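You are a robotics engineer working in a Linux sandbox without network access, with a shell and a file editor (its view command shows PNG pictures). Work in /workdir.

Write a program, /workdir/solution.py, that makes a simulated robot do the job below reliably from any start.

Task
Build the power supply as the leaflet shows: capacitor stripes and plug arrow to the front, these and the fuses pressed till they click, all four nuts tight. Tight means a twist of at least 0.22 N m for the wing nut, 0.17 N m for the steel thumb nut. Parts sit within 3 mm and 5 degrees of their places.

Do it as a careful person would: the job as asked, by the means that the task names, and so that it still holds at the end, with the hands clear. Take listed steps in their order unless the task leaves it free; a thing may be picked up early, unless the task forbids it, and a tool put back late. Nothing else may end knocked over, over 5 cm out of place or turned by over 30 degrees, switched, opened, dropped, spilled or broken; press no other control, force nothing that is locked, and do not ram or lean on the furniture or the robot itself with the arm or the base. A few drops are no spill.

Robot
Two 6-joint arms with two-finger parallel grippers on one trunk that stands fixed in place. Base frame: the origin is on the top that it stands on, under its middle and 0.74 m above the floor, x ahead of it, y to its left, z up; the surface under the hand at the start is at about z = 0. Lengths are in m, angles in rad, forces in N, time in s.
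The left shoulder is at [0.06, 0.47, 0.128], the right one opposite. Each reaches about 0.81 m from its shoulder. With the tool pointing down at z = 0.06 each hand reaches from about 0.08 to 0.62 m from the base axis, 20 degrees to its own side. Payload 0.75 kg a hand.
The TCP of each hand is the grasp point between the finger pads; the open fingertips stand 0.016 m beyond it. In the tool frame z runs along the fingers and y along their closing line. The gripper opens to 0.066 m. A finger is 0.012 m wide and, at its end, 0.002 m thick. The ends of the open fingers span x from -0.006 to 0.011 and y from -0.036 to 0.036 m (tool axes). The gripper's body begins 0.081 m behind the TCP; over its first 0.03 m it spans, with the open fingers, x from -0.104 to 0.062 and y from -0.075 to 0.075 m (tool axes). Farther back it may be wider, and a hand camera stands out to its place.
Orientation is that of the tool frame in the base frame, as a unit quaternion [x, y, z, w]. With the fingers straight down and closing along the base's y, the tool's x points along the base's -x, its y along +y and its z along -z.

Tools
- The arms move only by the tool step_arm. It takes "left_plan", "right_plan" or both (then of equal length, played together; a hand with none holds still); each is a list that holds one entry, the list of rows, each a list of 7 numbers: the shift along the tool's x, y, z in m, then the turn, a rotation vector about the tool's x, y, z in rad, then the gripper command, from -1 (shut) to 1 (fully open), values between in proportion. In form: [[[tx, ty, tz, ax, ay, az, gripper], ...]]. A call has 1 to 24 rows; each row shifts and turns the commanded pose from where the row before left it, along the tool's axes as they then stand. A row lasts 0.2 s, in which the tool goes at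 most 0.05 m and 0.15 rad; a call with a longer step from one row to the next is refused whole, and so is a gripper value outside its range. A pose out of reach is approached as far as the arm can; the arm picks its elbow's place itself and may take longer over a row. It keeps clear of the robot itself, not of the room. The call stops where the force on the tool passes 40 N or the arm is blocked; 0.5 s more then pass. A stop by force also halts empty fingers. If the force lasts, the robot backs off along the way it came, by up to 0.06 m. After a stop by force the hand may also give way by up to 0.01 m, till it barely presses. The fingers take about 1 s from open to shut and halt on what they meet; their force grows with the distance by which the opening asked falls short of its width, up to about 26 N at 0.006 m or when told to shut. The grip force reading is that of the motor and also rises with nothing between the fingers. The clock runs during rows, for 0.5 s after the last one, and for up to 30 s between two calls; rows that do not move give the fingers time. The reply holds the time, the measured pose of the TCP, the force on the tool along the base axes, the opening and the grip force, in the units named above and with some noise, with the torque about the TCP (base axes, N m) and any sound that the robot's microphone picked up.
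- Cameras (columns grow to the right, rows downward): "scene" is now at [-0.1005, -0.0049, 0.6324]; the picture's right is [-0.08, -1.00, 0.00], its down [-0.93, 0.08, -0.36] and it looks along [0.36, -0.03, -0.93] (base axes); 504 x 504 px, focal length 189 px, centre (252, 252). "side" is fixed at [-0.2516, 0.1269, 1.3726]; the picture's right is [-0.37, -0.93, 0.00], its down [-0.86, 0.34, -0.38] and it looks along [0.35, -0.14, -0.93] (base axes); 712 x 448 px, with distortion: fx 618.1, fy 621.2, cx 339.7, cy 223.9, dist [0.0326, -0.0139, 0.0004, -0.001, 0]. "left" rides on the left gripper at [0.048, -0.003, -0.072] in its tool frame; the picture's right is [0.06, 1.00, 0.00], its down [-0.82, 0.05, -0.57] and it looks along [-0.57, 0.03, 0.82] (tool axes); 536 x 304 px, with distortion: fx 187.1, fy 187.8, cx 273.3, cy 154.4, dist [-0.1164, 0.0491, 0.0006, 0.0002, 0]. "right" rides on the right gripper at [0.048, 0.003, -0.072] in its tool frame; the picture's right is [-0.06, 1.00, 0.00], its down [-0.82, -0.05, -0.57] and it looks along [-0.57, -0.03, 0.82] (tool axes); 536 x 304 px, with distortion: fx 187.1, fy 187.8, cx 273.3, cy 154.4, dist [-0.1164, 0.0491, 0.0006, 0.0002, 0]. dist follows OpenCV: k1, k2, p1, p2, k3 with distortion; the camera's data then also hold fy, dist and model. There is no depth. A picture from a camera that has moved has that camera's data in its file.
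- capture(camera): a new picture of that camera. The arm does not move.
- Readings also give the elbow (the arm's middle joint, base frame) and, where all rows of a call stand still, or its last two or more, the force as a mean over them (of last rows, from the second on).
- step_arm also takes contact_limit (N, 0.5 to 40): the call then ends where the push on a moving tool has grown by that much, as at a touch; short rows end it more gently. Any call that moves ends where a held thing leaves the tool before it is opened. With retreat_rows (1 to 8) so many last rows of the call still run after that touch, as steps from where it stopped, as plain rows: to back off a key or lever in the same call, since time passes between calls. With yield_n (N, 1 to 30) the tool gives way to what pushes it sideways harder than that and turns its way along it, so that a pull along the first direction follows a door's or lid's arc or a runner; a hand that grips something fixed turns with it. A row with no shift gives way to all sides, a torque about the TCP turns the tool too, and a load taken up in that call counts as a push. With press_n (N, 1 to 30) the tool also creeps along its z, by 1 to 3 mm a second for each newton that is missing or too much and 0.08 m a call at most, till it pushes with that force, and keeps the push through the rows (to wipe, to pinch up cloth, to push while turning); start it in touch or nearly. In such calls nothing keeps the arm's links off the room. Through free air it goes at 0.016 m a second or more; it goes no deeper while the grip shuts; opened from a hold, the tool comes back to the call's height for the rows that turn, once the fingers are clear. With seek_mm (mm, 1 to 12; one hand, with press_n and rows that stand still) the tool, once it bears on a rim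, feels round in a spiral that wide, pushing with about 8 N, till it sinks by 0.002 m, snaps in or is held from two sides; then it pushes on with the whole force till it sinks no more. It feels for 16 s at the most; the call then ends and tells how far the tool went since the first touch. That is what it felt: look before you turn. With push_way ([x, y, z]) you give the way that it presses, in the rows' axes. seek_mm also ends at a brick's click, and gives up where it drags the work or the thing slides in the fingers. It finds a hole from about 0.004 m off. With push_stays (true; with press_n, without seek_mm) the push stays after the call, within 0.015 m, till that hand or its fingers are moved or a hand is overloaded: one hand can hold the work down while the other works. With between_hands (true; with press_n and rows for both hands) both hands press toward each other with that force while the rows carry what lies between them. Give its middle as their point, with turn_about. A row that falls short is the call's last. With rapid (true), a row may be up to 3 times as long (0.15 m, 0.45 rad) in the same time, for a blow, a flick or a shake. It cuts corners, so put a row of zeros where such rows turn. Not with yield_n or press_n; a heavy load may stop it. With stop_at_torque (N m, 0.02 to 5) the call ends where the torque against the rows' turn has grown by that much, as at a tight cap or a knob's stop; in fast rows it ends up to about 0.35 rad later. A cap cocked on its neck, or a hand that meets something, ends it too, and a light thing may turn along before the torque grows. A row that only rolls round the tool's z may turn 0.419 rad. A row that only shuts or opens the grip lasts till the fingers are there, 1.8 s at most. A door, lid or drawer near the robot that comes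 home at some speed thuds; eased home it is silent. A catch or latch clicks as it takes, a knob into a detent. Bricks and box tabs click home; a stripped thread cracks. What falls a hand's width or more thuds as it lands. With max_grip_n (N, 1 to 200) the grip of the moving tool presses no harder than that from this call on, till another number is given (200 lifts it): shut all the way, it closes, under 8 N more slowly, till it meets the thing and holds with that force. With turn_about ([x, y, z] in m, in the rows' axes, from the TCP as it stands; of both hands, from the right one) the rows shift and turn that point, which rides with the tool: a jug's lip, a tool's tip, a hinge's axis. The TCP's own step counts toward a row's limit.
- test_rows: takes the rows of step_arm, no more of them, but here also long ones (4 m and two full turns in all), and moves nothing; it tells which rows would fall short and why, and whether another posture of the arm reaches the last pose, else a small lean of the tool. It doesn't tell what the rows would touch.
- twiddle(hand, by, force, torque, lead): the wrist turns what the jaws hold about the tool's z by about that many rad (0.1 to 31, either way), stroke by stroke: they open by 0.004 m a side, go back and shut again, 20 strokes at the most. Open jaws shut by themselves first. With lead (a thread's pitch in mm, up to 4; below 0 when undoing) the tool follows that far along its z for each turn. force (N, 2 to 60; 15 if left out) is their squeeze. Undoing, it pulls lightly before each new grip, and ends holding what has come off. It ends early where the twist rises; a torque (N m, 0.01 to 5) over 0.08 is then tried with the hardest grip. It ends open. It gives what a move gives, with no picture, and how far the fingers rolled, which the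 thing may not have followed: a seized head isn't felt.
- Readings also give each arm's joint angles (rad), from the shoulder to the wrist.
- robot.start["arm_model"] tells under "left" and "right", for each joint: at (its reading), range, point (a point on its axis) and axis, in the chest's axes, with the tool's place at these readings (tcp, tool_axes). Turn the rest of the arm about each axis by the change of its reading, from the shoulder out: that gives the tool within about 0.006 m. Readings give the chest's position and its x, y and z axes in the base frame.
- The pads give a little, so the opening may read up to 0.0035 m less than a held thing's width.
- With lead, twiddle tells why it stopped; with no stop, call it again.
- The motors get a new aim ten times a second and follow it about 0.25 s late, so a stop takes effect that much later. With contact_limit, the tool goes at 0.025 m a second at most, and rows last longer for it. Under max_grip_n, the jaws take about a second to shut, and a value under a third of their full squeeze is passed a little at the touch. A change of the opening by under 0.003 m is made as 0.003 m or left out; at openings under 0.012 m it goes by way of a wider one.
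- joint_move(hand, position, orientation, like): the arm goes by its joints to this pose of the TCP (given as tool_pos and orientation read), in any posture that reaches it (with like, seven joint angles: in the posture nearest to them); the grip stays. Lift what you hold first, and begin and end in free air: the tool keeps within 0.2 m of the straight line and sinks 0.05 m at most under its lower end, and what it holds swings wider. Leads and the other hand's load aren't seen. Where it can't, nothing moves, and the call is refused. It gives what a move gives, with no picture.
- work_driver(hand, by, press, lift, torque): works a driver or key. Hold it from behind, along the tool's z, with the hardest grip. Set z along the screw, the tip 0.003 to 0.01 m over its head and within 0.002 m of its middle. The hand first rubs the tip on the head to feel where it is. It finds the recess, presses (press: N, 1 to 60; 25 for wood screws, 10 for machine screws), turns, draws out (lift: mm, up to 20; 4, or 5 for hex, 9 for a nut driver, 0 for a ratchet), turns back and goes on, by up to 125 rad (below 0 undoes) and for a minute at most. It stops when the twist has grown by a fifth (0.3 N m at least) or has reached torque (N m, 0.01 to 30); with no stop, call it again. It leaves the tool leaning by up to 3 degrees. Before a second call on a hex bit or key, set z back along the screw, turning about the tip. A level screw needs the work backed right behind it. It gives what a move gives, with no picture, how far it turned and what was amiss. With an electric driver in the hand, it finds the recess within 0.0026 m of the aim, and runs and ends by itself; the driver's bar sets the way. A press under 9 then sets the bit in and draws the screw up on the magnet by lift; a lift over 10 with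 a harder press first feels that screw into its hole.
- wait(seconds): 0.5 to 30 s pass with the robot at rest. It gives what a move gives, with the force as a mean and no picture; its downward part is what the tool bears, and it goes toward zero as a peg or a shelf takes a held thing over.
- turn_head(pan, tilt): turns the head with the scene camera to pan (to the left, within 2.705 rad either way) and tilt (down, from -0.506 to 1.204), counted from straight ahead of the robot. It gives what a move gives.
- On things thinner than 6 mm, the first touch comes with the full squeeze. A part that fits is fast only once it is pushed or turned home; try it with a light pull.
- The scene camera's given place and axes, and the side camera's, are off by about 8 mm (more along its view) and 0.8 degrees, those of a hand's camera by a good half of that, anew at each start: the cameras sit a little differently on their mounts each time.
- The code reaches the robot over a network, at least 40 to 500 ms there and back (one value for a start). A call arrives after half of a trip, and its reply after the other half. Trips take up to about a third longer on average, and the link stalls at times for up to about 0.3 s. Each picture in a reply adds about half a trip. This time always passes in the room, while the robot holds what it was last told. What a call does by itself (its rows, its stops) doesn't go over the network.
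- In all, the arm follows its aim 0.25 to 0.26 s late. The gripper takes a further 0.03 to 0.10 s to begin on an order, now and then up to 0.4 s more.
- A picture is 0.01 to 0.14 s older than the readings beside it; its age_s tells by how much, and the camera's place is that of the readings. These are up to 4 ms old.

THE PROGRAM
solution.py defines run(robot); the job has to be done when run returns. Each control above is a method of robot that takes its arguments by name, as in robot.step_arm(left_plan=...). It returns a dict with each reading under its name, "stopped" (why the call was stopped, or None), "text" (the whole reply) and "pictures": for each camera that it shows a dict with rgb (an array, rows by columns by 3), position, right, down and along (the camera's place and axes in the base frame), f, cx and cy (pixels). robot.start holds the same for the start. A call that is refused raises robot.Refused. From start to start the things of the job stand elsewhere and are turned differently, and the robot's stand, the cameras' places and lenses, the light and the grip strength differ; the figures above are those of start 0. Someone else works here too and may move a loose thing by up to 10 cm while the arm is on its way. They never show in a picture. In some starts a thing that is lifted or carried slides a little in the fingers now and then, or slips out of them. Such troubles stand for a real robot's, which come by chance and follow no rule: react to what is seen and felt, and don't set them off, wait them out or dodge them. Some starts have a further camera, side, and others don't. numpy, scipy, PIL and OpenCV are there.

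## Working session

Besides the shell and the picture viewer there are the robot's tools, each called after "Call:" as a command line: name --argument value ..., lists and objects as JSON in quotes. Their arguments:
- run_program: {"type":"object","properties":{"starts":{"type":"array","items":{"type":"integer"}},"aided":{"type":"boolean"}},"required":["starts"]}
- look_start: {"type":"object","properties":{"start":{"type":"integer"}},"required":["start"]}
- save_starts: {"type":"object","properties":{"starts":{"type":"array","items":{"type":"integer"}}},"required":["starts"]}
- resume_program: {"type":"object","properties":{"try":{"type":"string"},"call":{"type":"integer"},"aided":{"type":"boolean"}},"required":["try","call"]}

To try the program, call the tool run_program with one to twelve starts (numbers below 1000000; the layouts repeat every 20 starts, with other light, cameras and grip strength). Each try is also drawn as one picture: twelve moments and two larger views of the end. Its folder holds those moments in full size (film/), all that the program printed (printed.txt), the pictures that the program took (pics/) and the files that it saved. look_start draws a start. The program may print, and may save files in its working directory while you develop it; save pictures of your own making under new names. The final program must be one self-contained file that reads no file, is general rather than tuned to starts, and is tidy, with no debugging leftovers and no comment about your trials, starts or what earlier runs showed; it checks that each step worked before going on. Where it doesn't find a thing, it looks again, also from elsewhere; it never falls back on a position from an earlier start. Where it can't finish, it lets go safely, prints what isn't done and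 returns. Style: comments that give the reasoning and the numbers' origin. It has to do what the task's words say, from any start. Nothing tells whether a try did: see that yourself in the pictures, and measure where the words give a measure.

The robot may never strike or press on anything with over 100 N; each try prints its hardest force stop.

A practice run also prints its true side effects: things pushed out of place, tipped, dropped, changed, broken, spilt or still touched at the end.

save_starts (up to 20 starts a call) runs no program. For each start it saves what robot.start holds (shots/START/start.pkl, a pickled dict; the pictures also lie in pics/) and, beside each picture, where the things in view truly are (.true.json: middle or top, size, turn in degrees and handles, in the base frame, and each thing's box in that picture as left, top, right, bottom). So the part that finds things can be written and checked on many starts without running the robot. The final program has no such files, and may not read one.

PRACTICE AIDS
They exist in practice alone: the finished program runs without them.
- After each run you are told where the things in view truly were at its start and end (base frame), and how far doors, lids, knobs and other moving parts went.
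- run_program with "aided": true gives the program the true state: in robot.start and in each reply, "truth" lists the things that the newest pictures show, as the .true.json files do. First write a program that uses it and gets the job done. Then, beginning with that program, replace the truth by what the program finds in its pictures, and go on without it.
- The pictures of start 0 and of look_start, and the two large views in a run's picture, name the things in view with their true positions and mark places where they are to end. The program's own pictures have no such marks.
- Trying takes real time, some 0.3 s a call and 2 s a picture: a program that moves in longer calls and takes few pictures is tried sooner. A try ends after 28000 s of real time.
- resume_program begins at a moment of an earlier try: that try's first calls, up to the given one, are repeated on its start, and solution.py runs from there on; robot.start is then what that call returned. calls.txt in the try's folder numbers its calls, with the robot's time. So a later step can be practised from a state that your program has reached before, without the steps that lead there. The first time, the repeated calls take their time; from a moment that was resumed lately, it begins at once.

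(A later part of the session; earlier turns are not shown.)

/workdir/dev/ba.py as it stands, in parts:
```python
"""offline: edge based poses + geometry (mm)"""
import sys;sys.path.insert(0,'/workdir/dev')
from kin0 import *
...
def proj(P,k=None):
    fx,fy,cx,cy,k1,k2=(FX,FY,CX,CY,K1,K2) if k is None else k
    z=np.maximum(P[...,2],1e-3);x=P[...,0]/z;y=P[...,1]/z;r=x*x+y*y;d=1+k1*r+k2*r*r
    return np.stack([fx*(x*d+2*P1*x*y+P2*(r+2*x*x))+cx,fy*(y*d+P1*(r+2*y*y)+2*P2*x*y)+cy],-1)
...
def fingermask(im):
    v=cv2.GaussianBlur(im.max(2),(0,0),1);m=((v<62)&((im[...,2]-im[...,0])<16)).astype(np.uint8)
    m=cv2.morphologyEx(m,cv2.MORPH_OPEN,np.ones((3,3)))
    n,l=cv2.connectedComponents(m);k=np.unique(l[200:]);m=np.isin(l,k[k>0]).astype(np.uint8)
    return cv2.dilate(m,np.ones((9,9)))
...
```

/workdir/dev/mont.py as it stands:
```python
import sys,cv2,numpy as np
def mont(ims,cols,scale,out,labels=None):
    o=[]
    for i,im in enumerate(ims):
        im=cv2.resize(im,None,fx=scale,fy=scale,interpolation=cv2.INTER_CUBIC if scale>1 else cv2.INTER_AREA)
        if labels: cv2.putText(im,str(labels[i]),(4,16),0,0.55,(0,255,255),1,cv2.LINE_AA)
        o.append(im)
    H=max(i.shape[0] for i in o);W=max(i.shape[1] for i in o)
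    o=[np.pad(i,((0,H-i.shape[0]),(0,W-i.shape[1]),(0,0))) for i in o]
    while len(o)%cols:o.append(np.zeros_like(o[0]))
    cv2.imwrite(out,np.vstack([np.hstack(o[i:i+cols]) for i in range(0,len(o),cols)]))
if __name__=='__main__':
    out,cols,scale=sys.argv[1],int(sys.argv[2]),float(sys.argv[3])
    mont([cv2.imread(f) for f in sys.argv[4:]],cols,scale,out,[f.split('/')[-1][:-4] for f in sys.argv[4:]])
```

View /tmp/a.png

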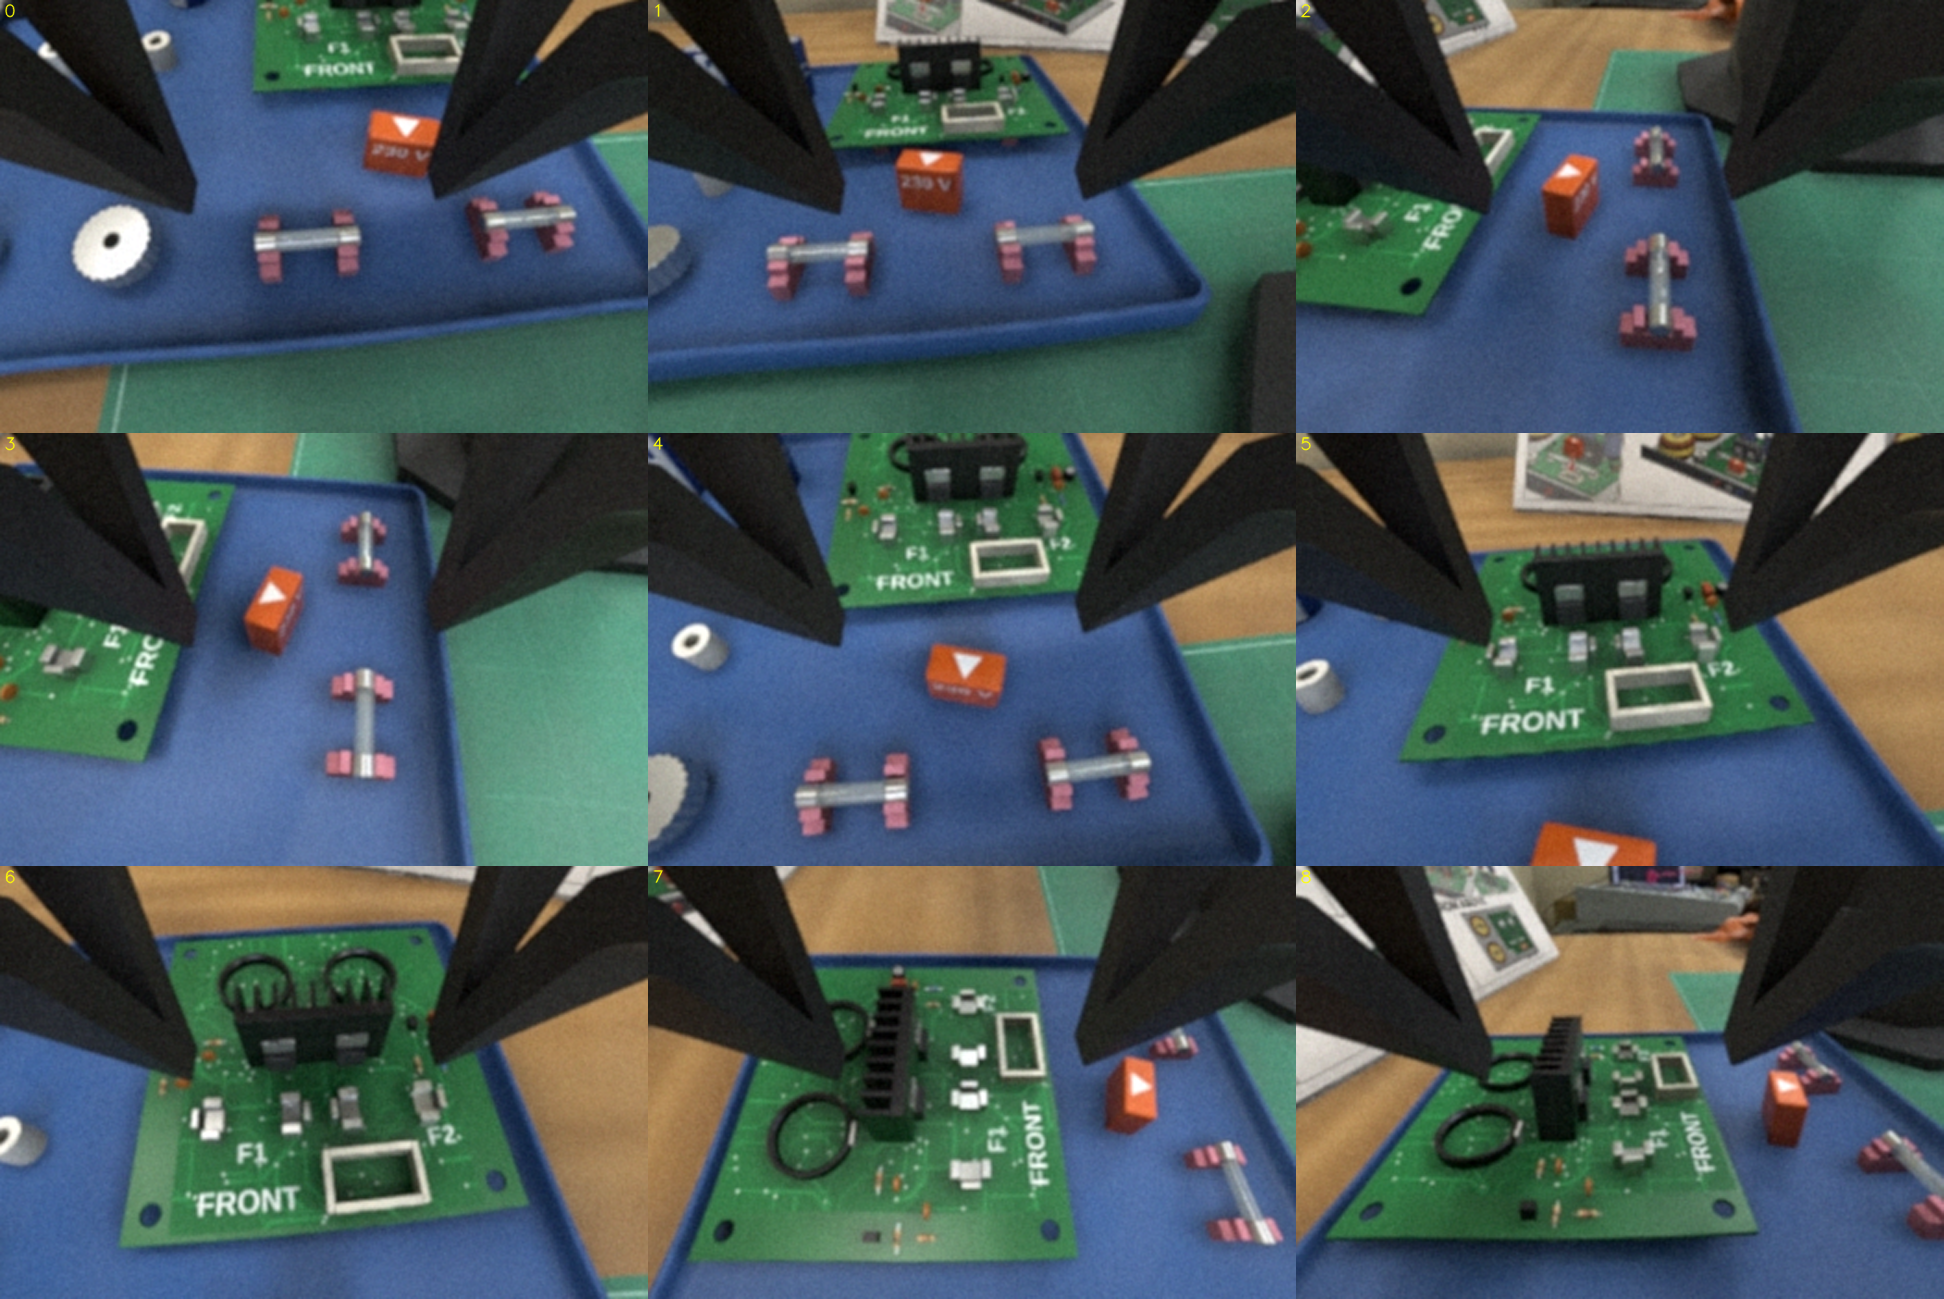

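View /tmp/b.png

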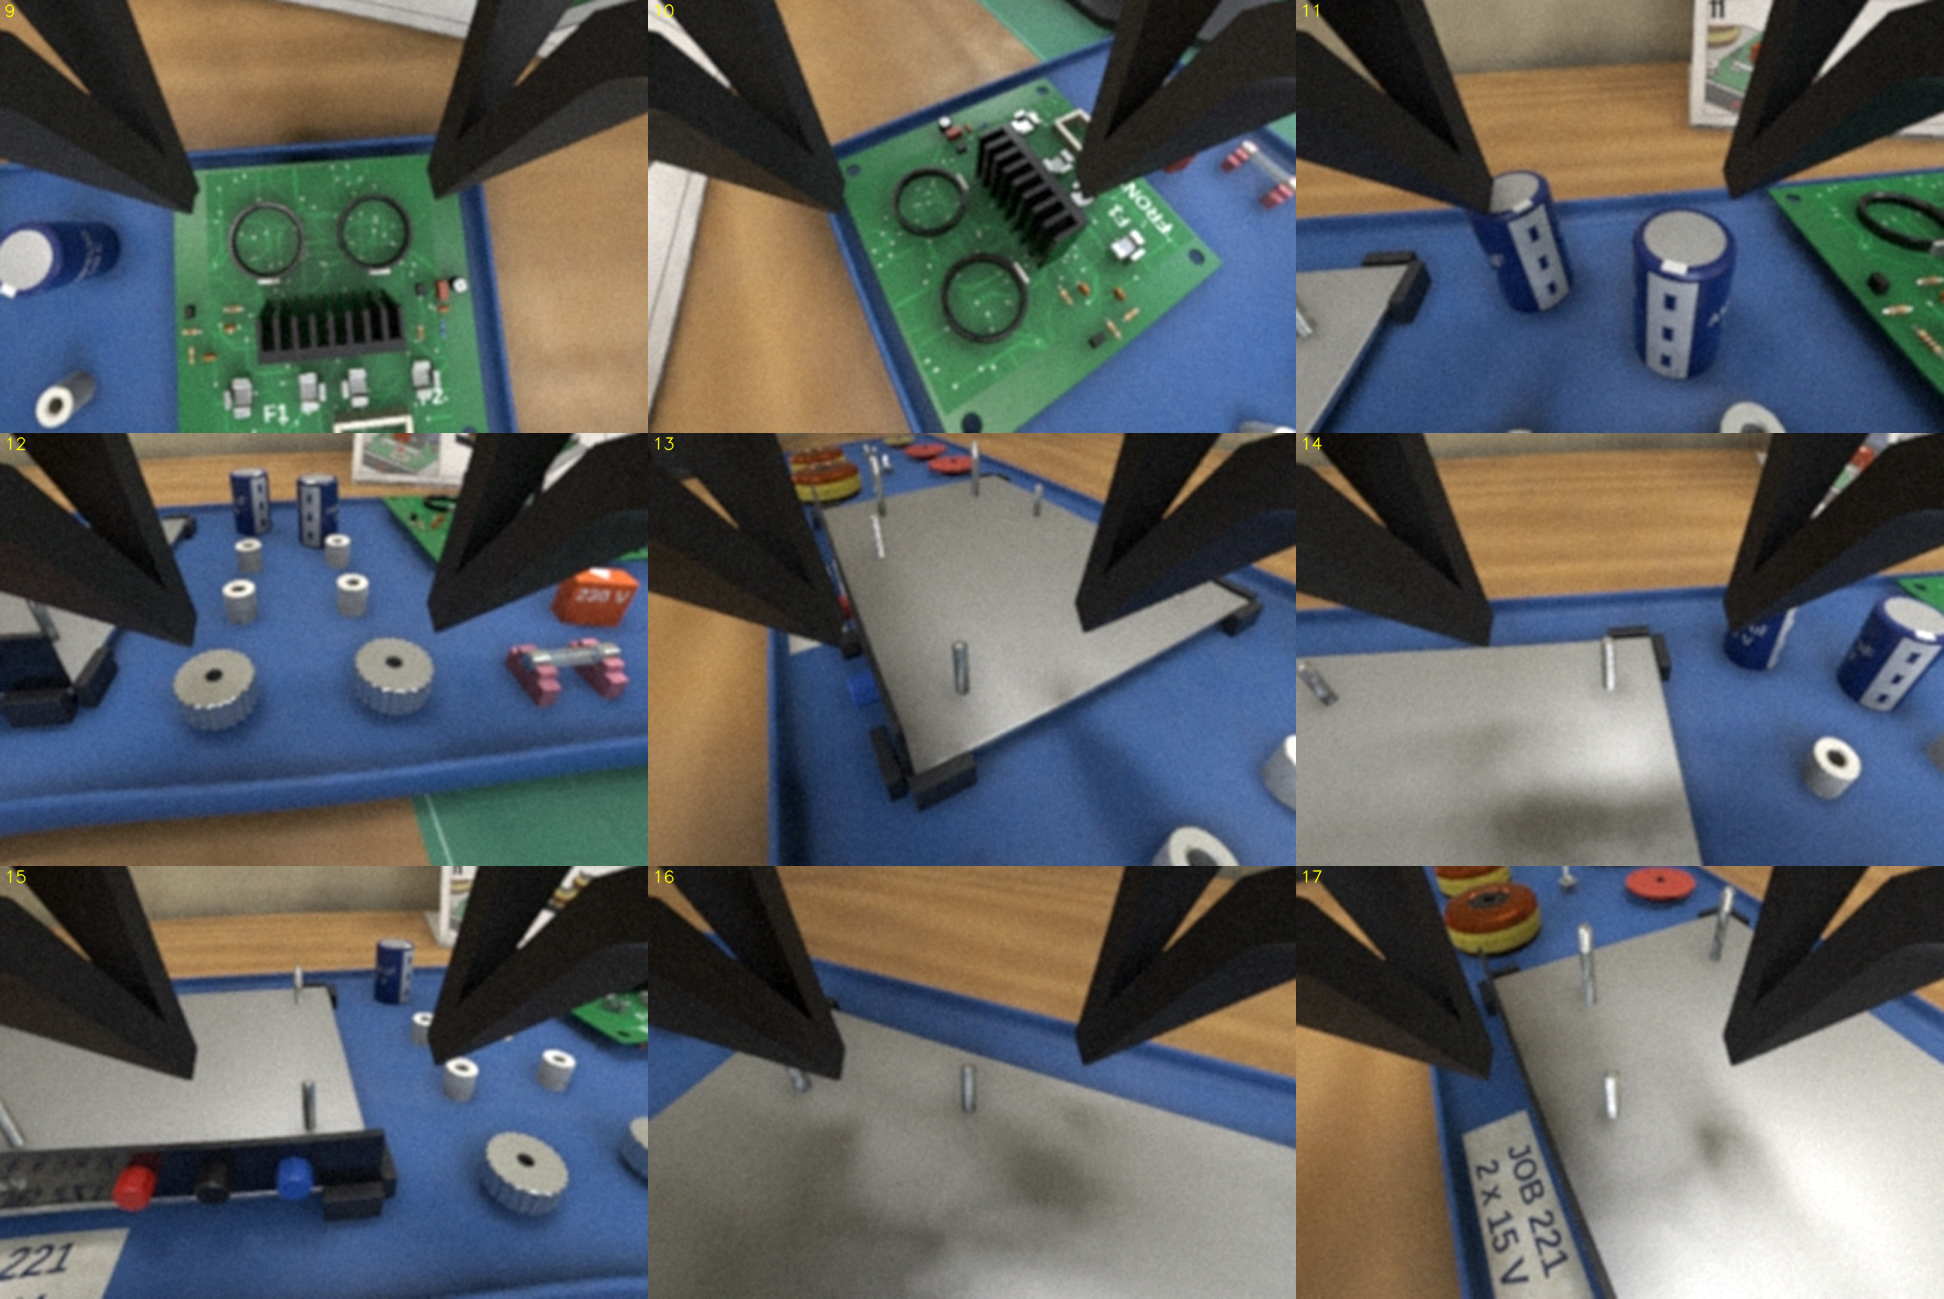

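View /tmp/c.png

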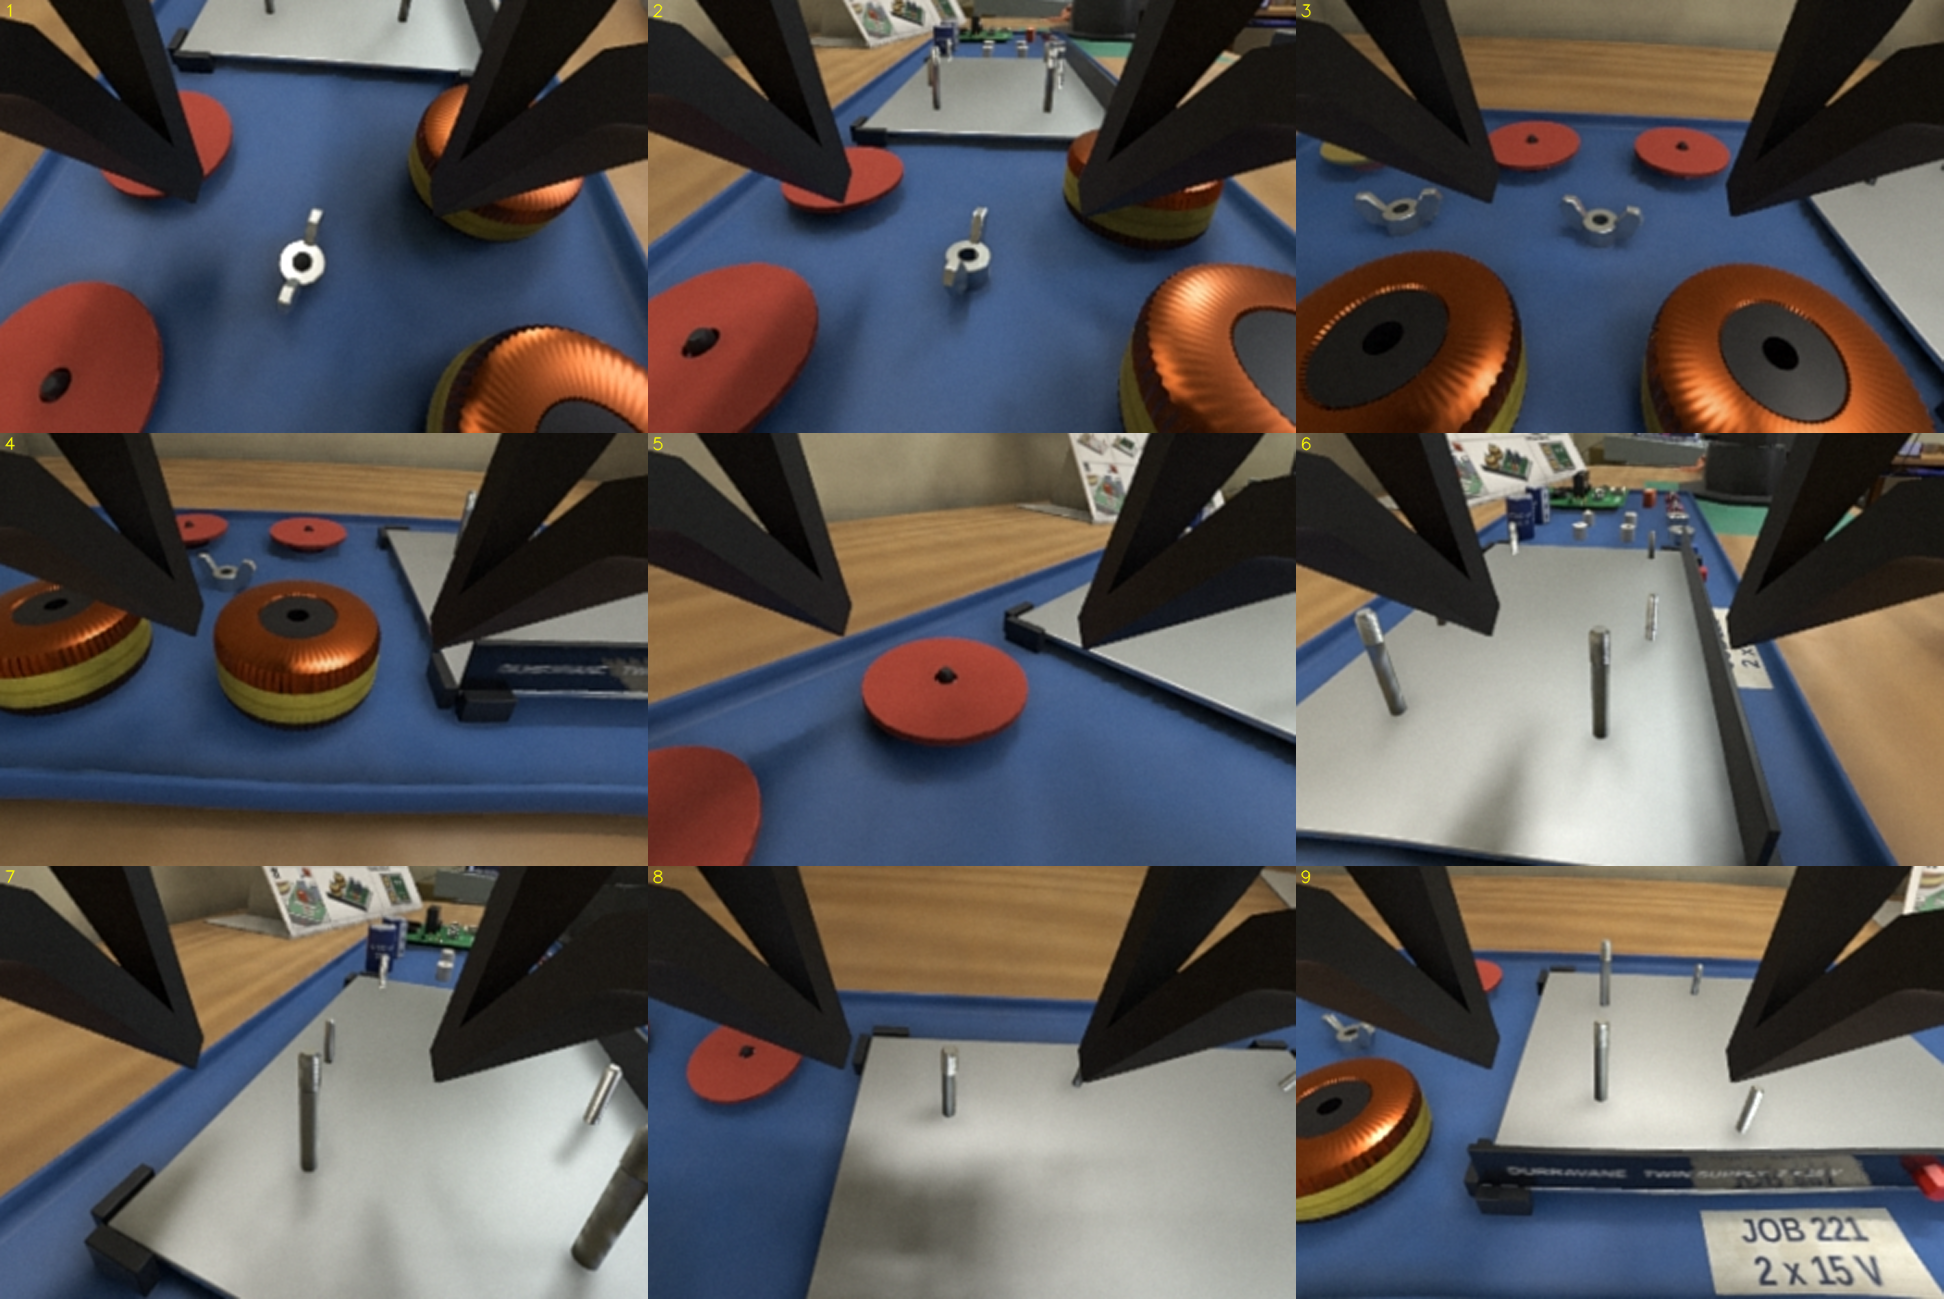

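```bash
cd /workdir && cat > dev/ortho.py <<'EOF'
import sys;sys.path.insert(0,'/workdir/dev')
from ba import *
def ortho(rs,o,ex,ey,rx,ry,res,maxd=190,mincos=.5,grid=10,side=0):
    """plane o + a*ex + b*ey ; a to the right from rx[0] to rx[1], b downward from ry[0] to ry[1]"""
    a=np.arange(rx[0],rx[1],res*np.sign(rx[1]-rx[0]));b=np.arange(ry[0],ry[1],res*np.sign(ry[1]-ry[0]));ex,ey=np.array(ex,float),np.array(ey,float)
    P=(np.array(o,float)+a[None,:,None]*ex+b[:,None,None]*ey).astype(np.float32);n=np.cross(ex,ey);S=0;W=0;mid=P.mean((0,1))
    for r in rs:
        if np.linalg.norm(mid-r['c'])>maxd or abs((r['c']-mid)@n)/np.linalg.norm(mid-r['c'])<mincos or side*((r['c']-mid)@n)<0:continue
        Pc=(P-r['c'])@r['R'];u=proj(Pc).astype(np.float32);im=r['e']['pic']['rgb'].astype(np.float32)
        if 'mask' not in r:r['mask']=fingermask(im)
        w=cv2.remap(cv2.blur(1-r['mask'].astype(np.float32),(5,5)),u[...,0],u[...,1],cv2.INTER_LINEAR)*(Pc[...,2]>20)/np.linalg.norm(Pc,axis=2)**4*1e8
        S=S+cv2.remap(im,u[...,0],u[...,1],cv2.INTER_CUBIC,borderMode=cv2.BORDER_REPLICATE)*w[...,None];W=W+w
    im=S/(W[...,None]+1e-9);im=np.clip(255*(np.maximum(im,0)/255)**.75,0,255).astype(np.uint8)[...,::-1].copy()
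    for v in np.arange(np.ceil(min(rx)/grid)*grid,max(rx),grid):
        k=np.argmin(abs(a-v));im[::5,k]=(0,255,255);cv2.putText(im,f'{v:.0f}',(k-8,10),0,.38,(0,255,255))
    for v in np.arange(np.ceil(min(ry)/grid)*grid,max(ry),grid):
        k=np.argmin(abs(b-v));im[k,::5]=(0,255,255);cv2.putText(im,f'{v:.0f}',(0,k+4),0,.38,(0,255,255))
    return im
EOF
cat > /tmp/a.py <<'EOF'
import sys;sys.path.insert(0,'/workdir/dev')
from ortho import *
from mont import mont
A=pickle.load(open('dev/A3.pkl','rb'))
rs=[r for k,v in A.items() for r in v if r['e']['tag'] in('geo','rand')]
for r in rs:r['R'],r['c']=r['Rk'],r['ck']
ims=[ortho(rs,[307,-330,z],[0,1,0],[1,0,0],(48,-48),(52,-56),.15,mincos=.7) for z in(20,24,46.5)]
top=np.hstack(ims)
V=[ortho(rs,[x,y,0],e,[0,0,1],(-9,9),(66,8),.12,maxd=170,mincos=.45,grid=5) for x,y in((227,57),(303,57),(212,0),(318,0),(212,-106),(318,-106)) for e in([1,0,0],[0,1,0])]
V=np.hstack(V);V=np.pad(V,((0,0),(0,top.shape[1]-V.shape[1]),(0,0)))
cv2.imwrite('/tmp/a.png',np.vstack([top,V]))
EOF
export OMP_NUM_THREADS=1 OPENBLAS_NUM_THREADS=1; time python3 /tmp/a.py
```

```text
real	0m13.546s
user	0m7.861s
sys	0m0.858s
```

View /tmp/a.png

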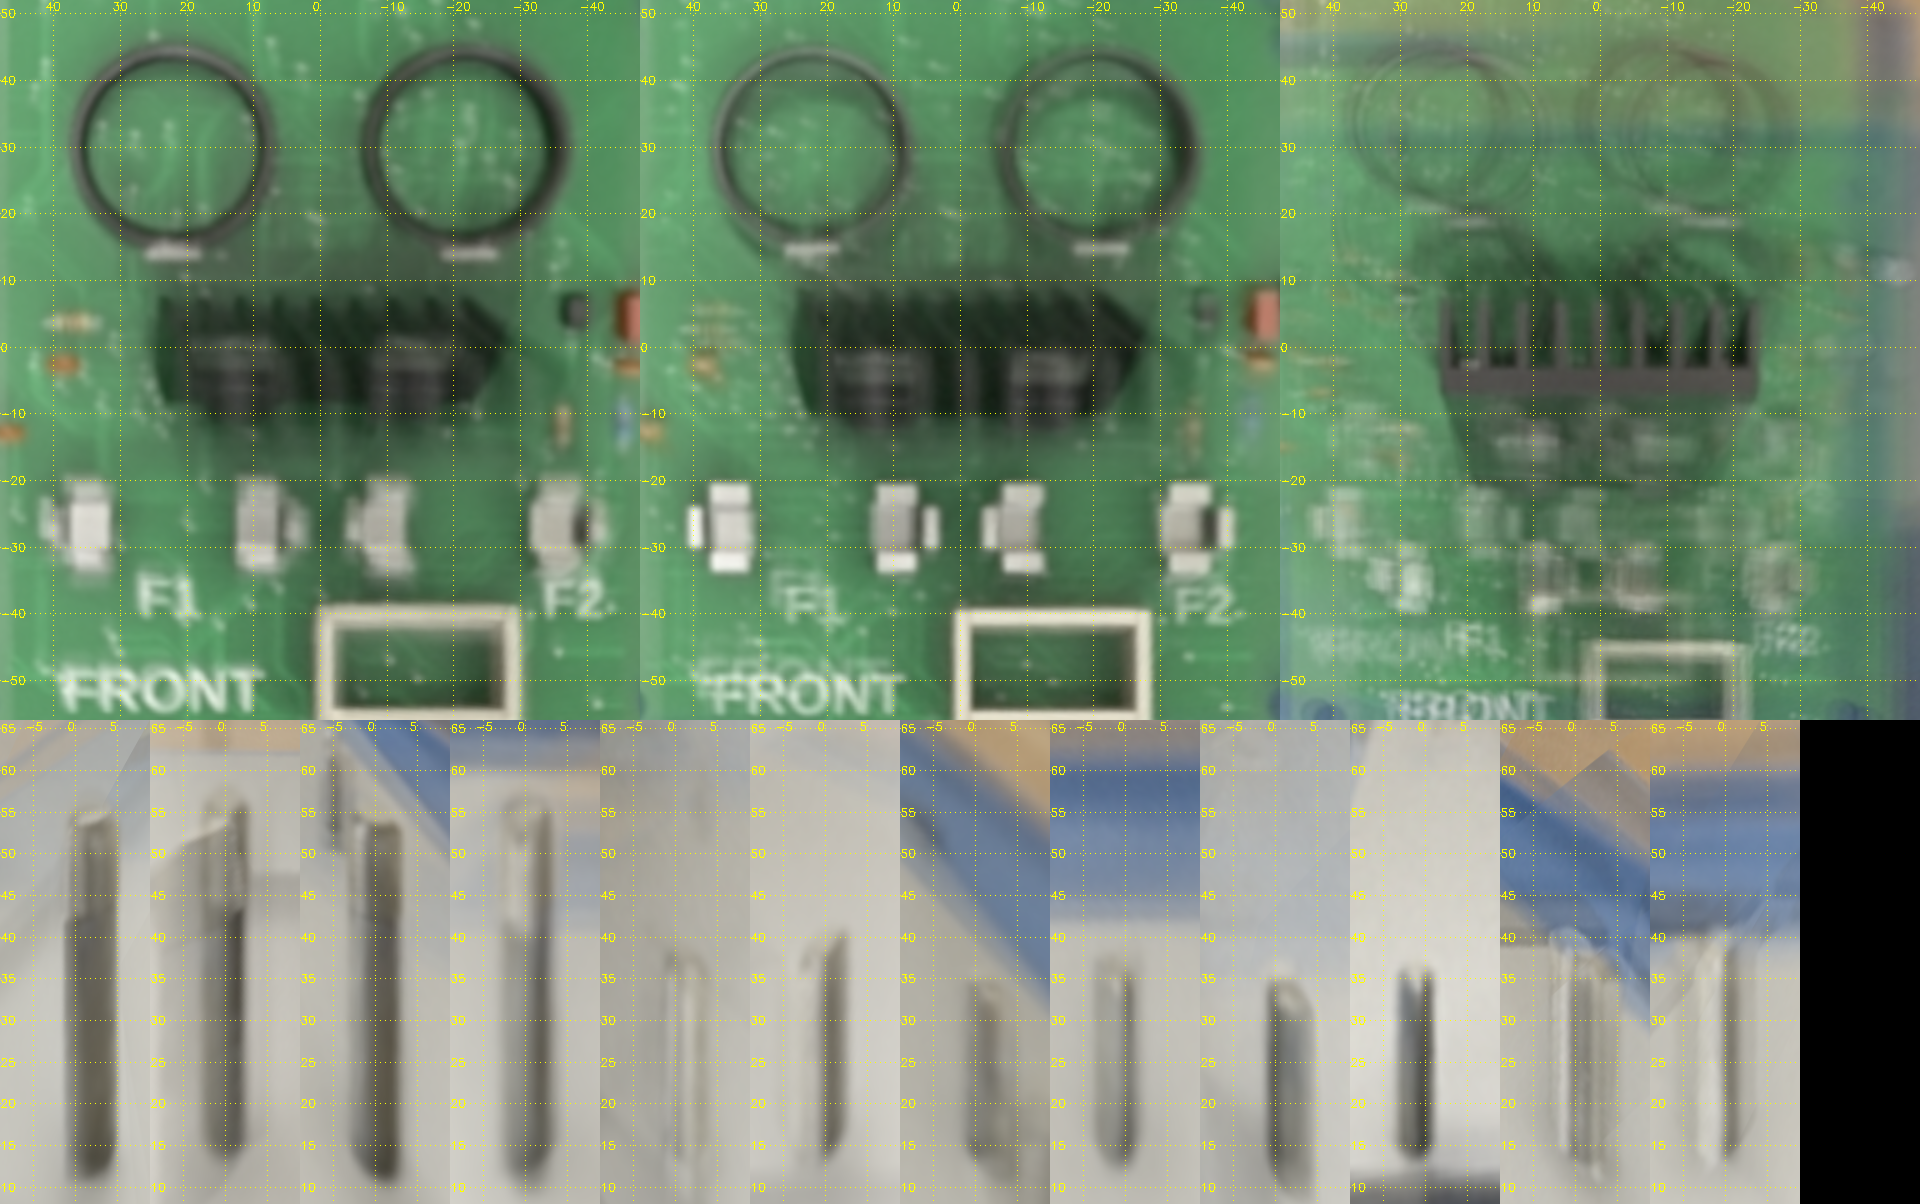

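```bash
cd /workdir && ls -la . dev runs && cat dev/base0.py dev/kin0.py
```

```text
.:
total 40
drwxr-xr-x  7 agent agent 4096 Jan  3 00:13 .
drwxr-xr-x 22 root  root  4096 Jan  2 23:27 ..
drwxr-xr-x  2 agent agent 4096 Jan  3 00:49 dev
drwxr-xr-x  2 agent agent 4096 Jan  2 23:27 pics
drwxr-xr-x 12 agent agent 4096 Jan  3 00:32 runs
drwxr-xr-x 22 agent agent 4096 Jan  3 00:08 shots
-rw-r--r--  1 agent agent 5399 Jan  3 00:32 solution.py
drwxr-xr-x  3 agent agent 4096 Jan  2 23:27 start0

dev:
total 365024
drwxr-xr-x 2 agent agent      4096 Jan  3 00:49 .
drwxr-xr-x 7 agent agent      4096 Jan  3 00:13 ..
-rw-r--r-- 1 agent agent 373741110 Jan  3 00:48 A3.pkl
-rw-r--r-- 1 agent agent     10653 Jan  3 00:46 ba.py
-rw-r--r-- 1 agent agent      1688 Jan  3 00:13 base0.py
-rw-r--r-- 1 agent agent      1387 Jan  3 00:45 kin0.py
-rw-r--r-- 1 agent agent       804 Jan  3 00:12 mont.py
-rw-r--r-- 1 agent agent      1538 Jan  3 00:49 ortho.py

runs:
total 48
drwxr-xr-x 12 agent agent 4096 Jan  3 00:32 .
drwxr-xr-x  7 agent agent 4096 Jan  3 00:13 ..
drwxr-xr-x  3 agent agent 4096 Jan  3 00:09 002_start1
drwxr-xr-x  4 agent agent 4096 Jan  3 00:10 003_start0
drwxr-xr-x  4 agent agent 4096 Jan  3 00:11 004_start0
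drwxr-xr-x  4 agent agent 4096 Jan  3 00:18 005_start0
drwxr-xr-x  4 agent agent 4096 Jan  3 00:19 005_start1
drwxr-xr-x  4 agent agent 4096 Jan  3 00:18 005_start2
drwxr-xr-x  4 agent agent 4096 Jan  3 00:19 005_start3
drwxr-xr-x  4 agent agent 4096 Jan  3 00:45 006_start1
drwxr-xr-x  4 agent agent 4096 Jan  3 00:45 006_start3
drwxr-xr-x  4 agent agent 4096 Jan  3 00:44 006_start4
import numpy as np, time, pickle
from scipy.spatial.transform import Rotation as Rot
DOWN=np.diag([-1.,1,-1])
def Rz(a): return Rot.from_rotvec([0,0,a]).as_matrix()
def Ry(a): return Rot.from_rotvec([0,a,0]).as_matrix()
def Rx(a): return Rot.from_rotvec([a,0,0]).as_matrix()
LOG=[]
class Arm:
    def __init__(s,robot,h):
        s.r=robot; s.h=h; s.upd(robot.start); s.cp,s.cR=s.p.copy(),s.R.copy(); s.g=1
    def upd(s,o):
        s.o=o; s.p=np.array(o[s.h+'_tool_pos']); s.R=Rot.from_quat(o[s.h+'_orientation']).as_matrix()
    def rec(s,kind,**k):
        LOG.append(dict(kind=kind,h=s.h,cp=s.cp.copy(),cR=s.cR.copy(),g=s.g,o={a:b for a,b in s.o.items() if a not in('pictures','truth')},**k))
    def jm(s,p,R):
        o=s.r.joint_move(hand=s.h,position=[float(x) for x in p],orientation=[float(x) for x in Rot.from_matrix(R).as_quat()]); s.upd(o); s.cp,s.cR=np.array(p,float),R; s.rec('jm'); return o
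    def go(s,p,R,g=None,hold=0,**kw):
        if g is not None: s.g=g
        p=np.array(p,float)
        rv=Rot.from_matrix(s.cR.T@R).as_rotvec()
        n=int(max(1,np.ceil(np.linalg.norm(p-s.cp)/0.04),np.ceil(np.linalg.norm(rv)/0.145)))
        rows=[];Rc=s.cR
        for i in range(n):
            rows.append([*map(float,Rc.T@(p-s.cp)/n),*map(float,rv/n),s.g]); Rc=Rc@Rot.from_rotvec(rv/n).as_matrix()
        rows+=[[0,0,0,0,0,0,s.g]]*hold
        for i in range(0,len(rows),24):
            o=s.r.step_arm(**{s.h+'_plan':[rows[i:i+24]]},**kw); s.upd(o)
        s.cp,s.cR=p,R
        s.rec('go')
        if o['stopped']: print(s.h,'go',p,'stopped',o['stopped'])
        return o
    def cap(s,**k):
        o=s.r.capture(camera=s.h); s.rec('cap',pic=o['pictures'][s.h],**k)
import numpy as np,pickle,cv2
from scipy.spatial.transform import Rotation as Rot
np.set_printoptions(precision=3,suppress=True,linewidth=170)
J6=[0,1,3,4,5,6]
def exp(w): return cv2.Rodrigues(np.asarray(w,float))[0]
def log(R): return Rot.from_matrix(R).as_rotvec()
class Kin:
    def __init__(s,start,h):
        m=start['arm_model'][h]; c=np.array([0,0,0.128])
        s.q0=np.array(m['at'])[J6]; s.pt=np.array(m['point'])[J6]+c; s.ax=np.array(m['axis'])[J6]; s.ax/=np.linalg.norm(s.ax,axis=1)[:,None]
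        s.p0=np.array(m['tcp'])+c; s.R0=Rot.from_matrix(np.array(m['tool_axes']).T).as_matrix()
    def fk(s,q):
        R=np.eye(3);t=np.zeros(3);A=[];P=[]
        for i in range(6):
            A.append(R@s.ax[i]);P.append(R@s.pt[i]+t)
            Ri=exp(s.ax[i]*(q[i]-s.q0[i])); t=t+R@(s.pt[i]-Ri@s.pt[i]); R=R@Ri
        p=R@s.p0+t;A=np.array(A);P=np.array(P)
        s.A,s.P=A,P
        return p,R@s.R0,np.vstack([np.cross(A,p-P).T,A.T])
    def ik(s,p,R,q):
        q=np.array(q,float)
        for _ in range(8):
            p1,R1,J=s.fk(q); q+=np.linalg.solve(J,np.r_[p-p1,log(R@R1.T)])
        return q
def qread(K,o,h):
    qr=np.array(o[h+'_joint angles'])[J6];p,R,J=K.fk(qr)
    e=np.r_[o[h+'_tool_pos']-p,log(Rot.from_quat(o[h+'_orientation']).as_matrix()@R.T)];W=np.diag([1/.05e-3**2]*3+[1/.6e-3**2]*3)
    return qr+np.linalg.solve(J.T@W@J+np.eye(6)/.4e-3**2,J.T@W@e)
```

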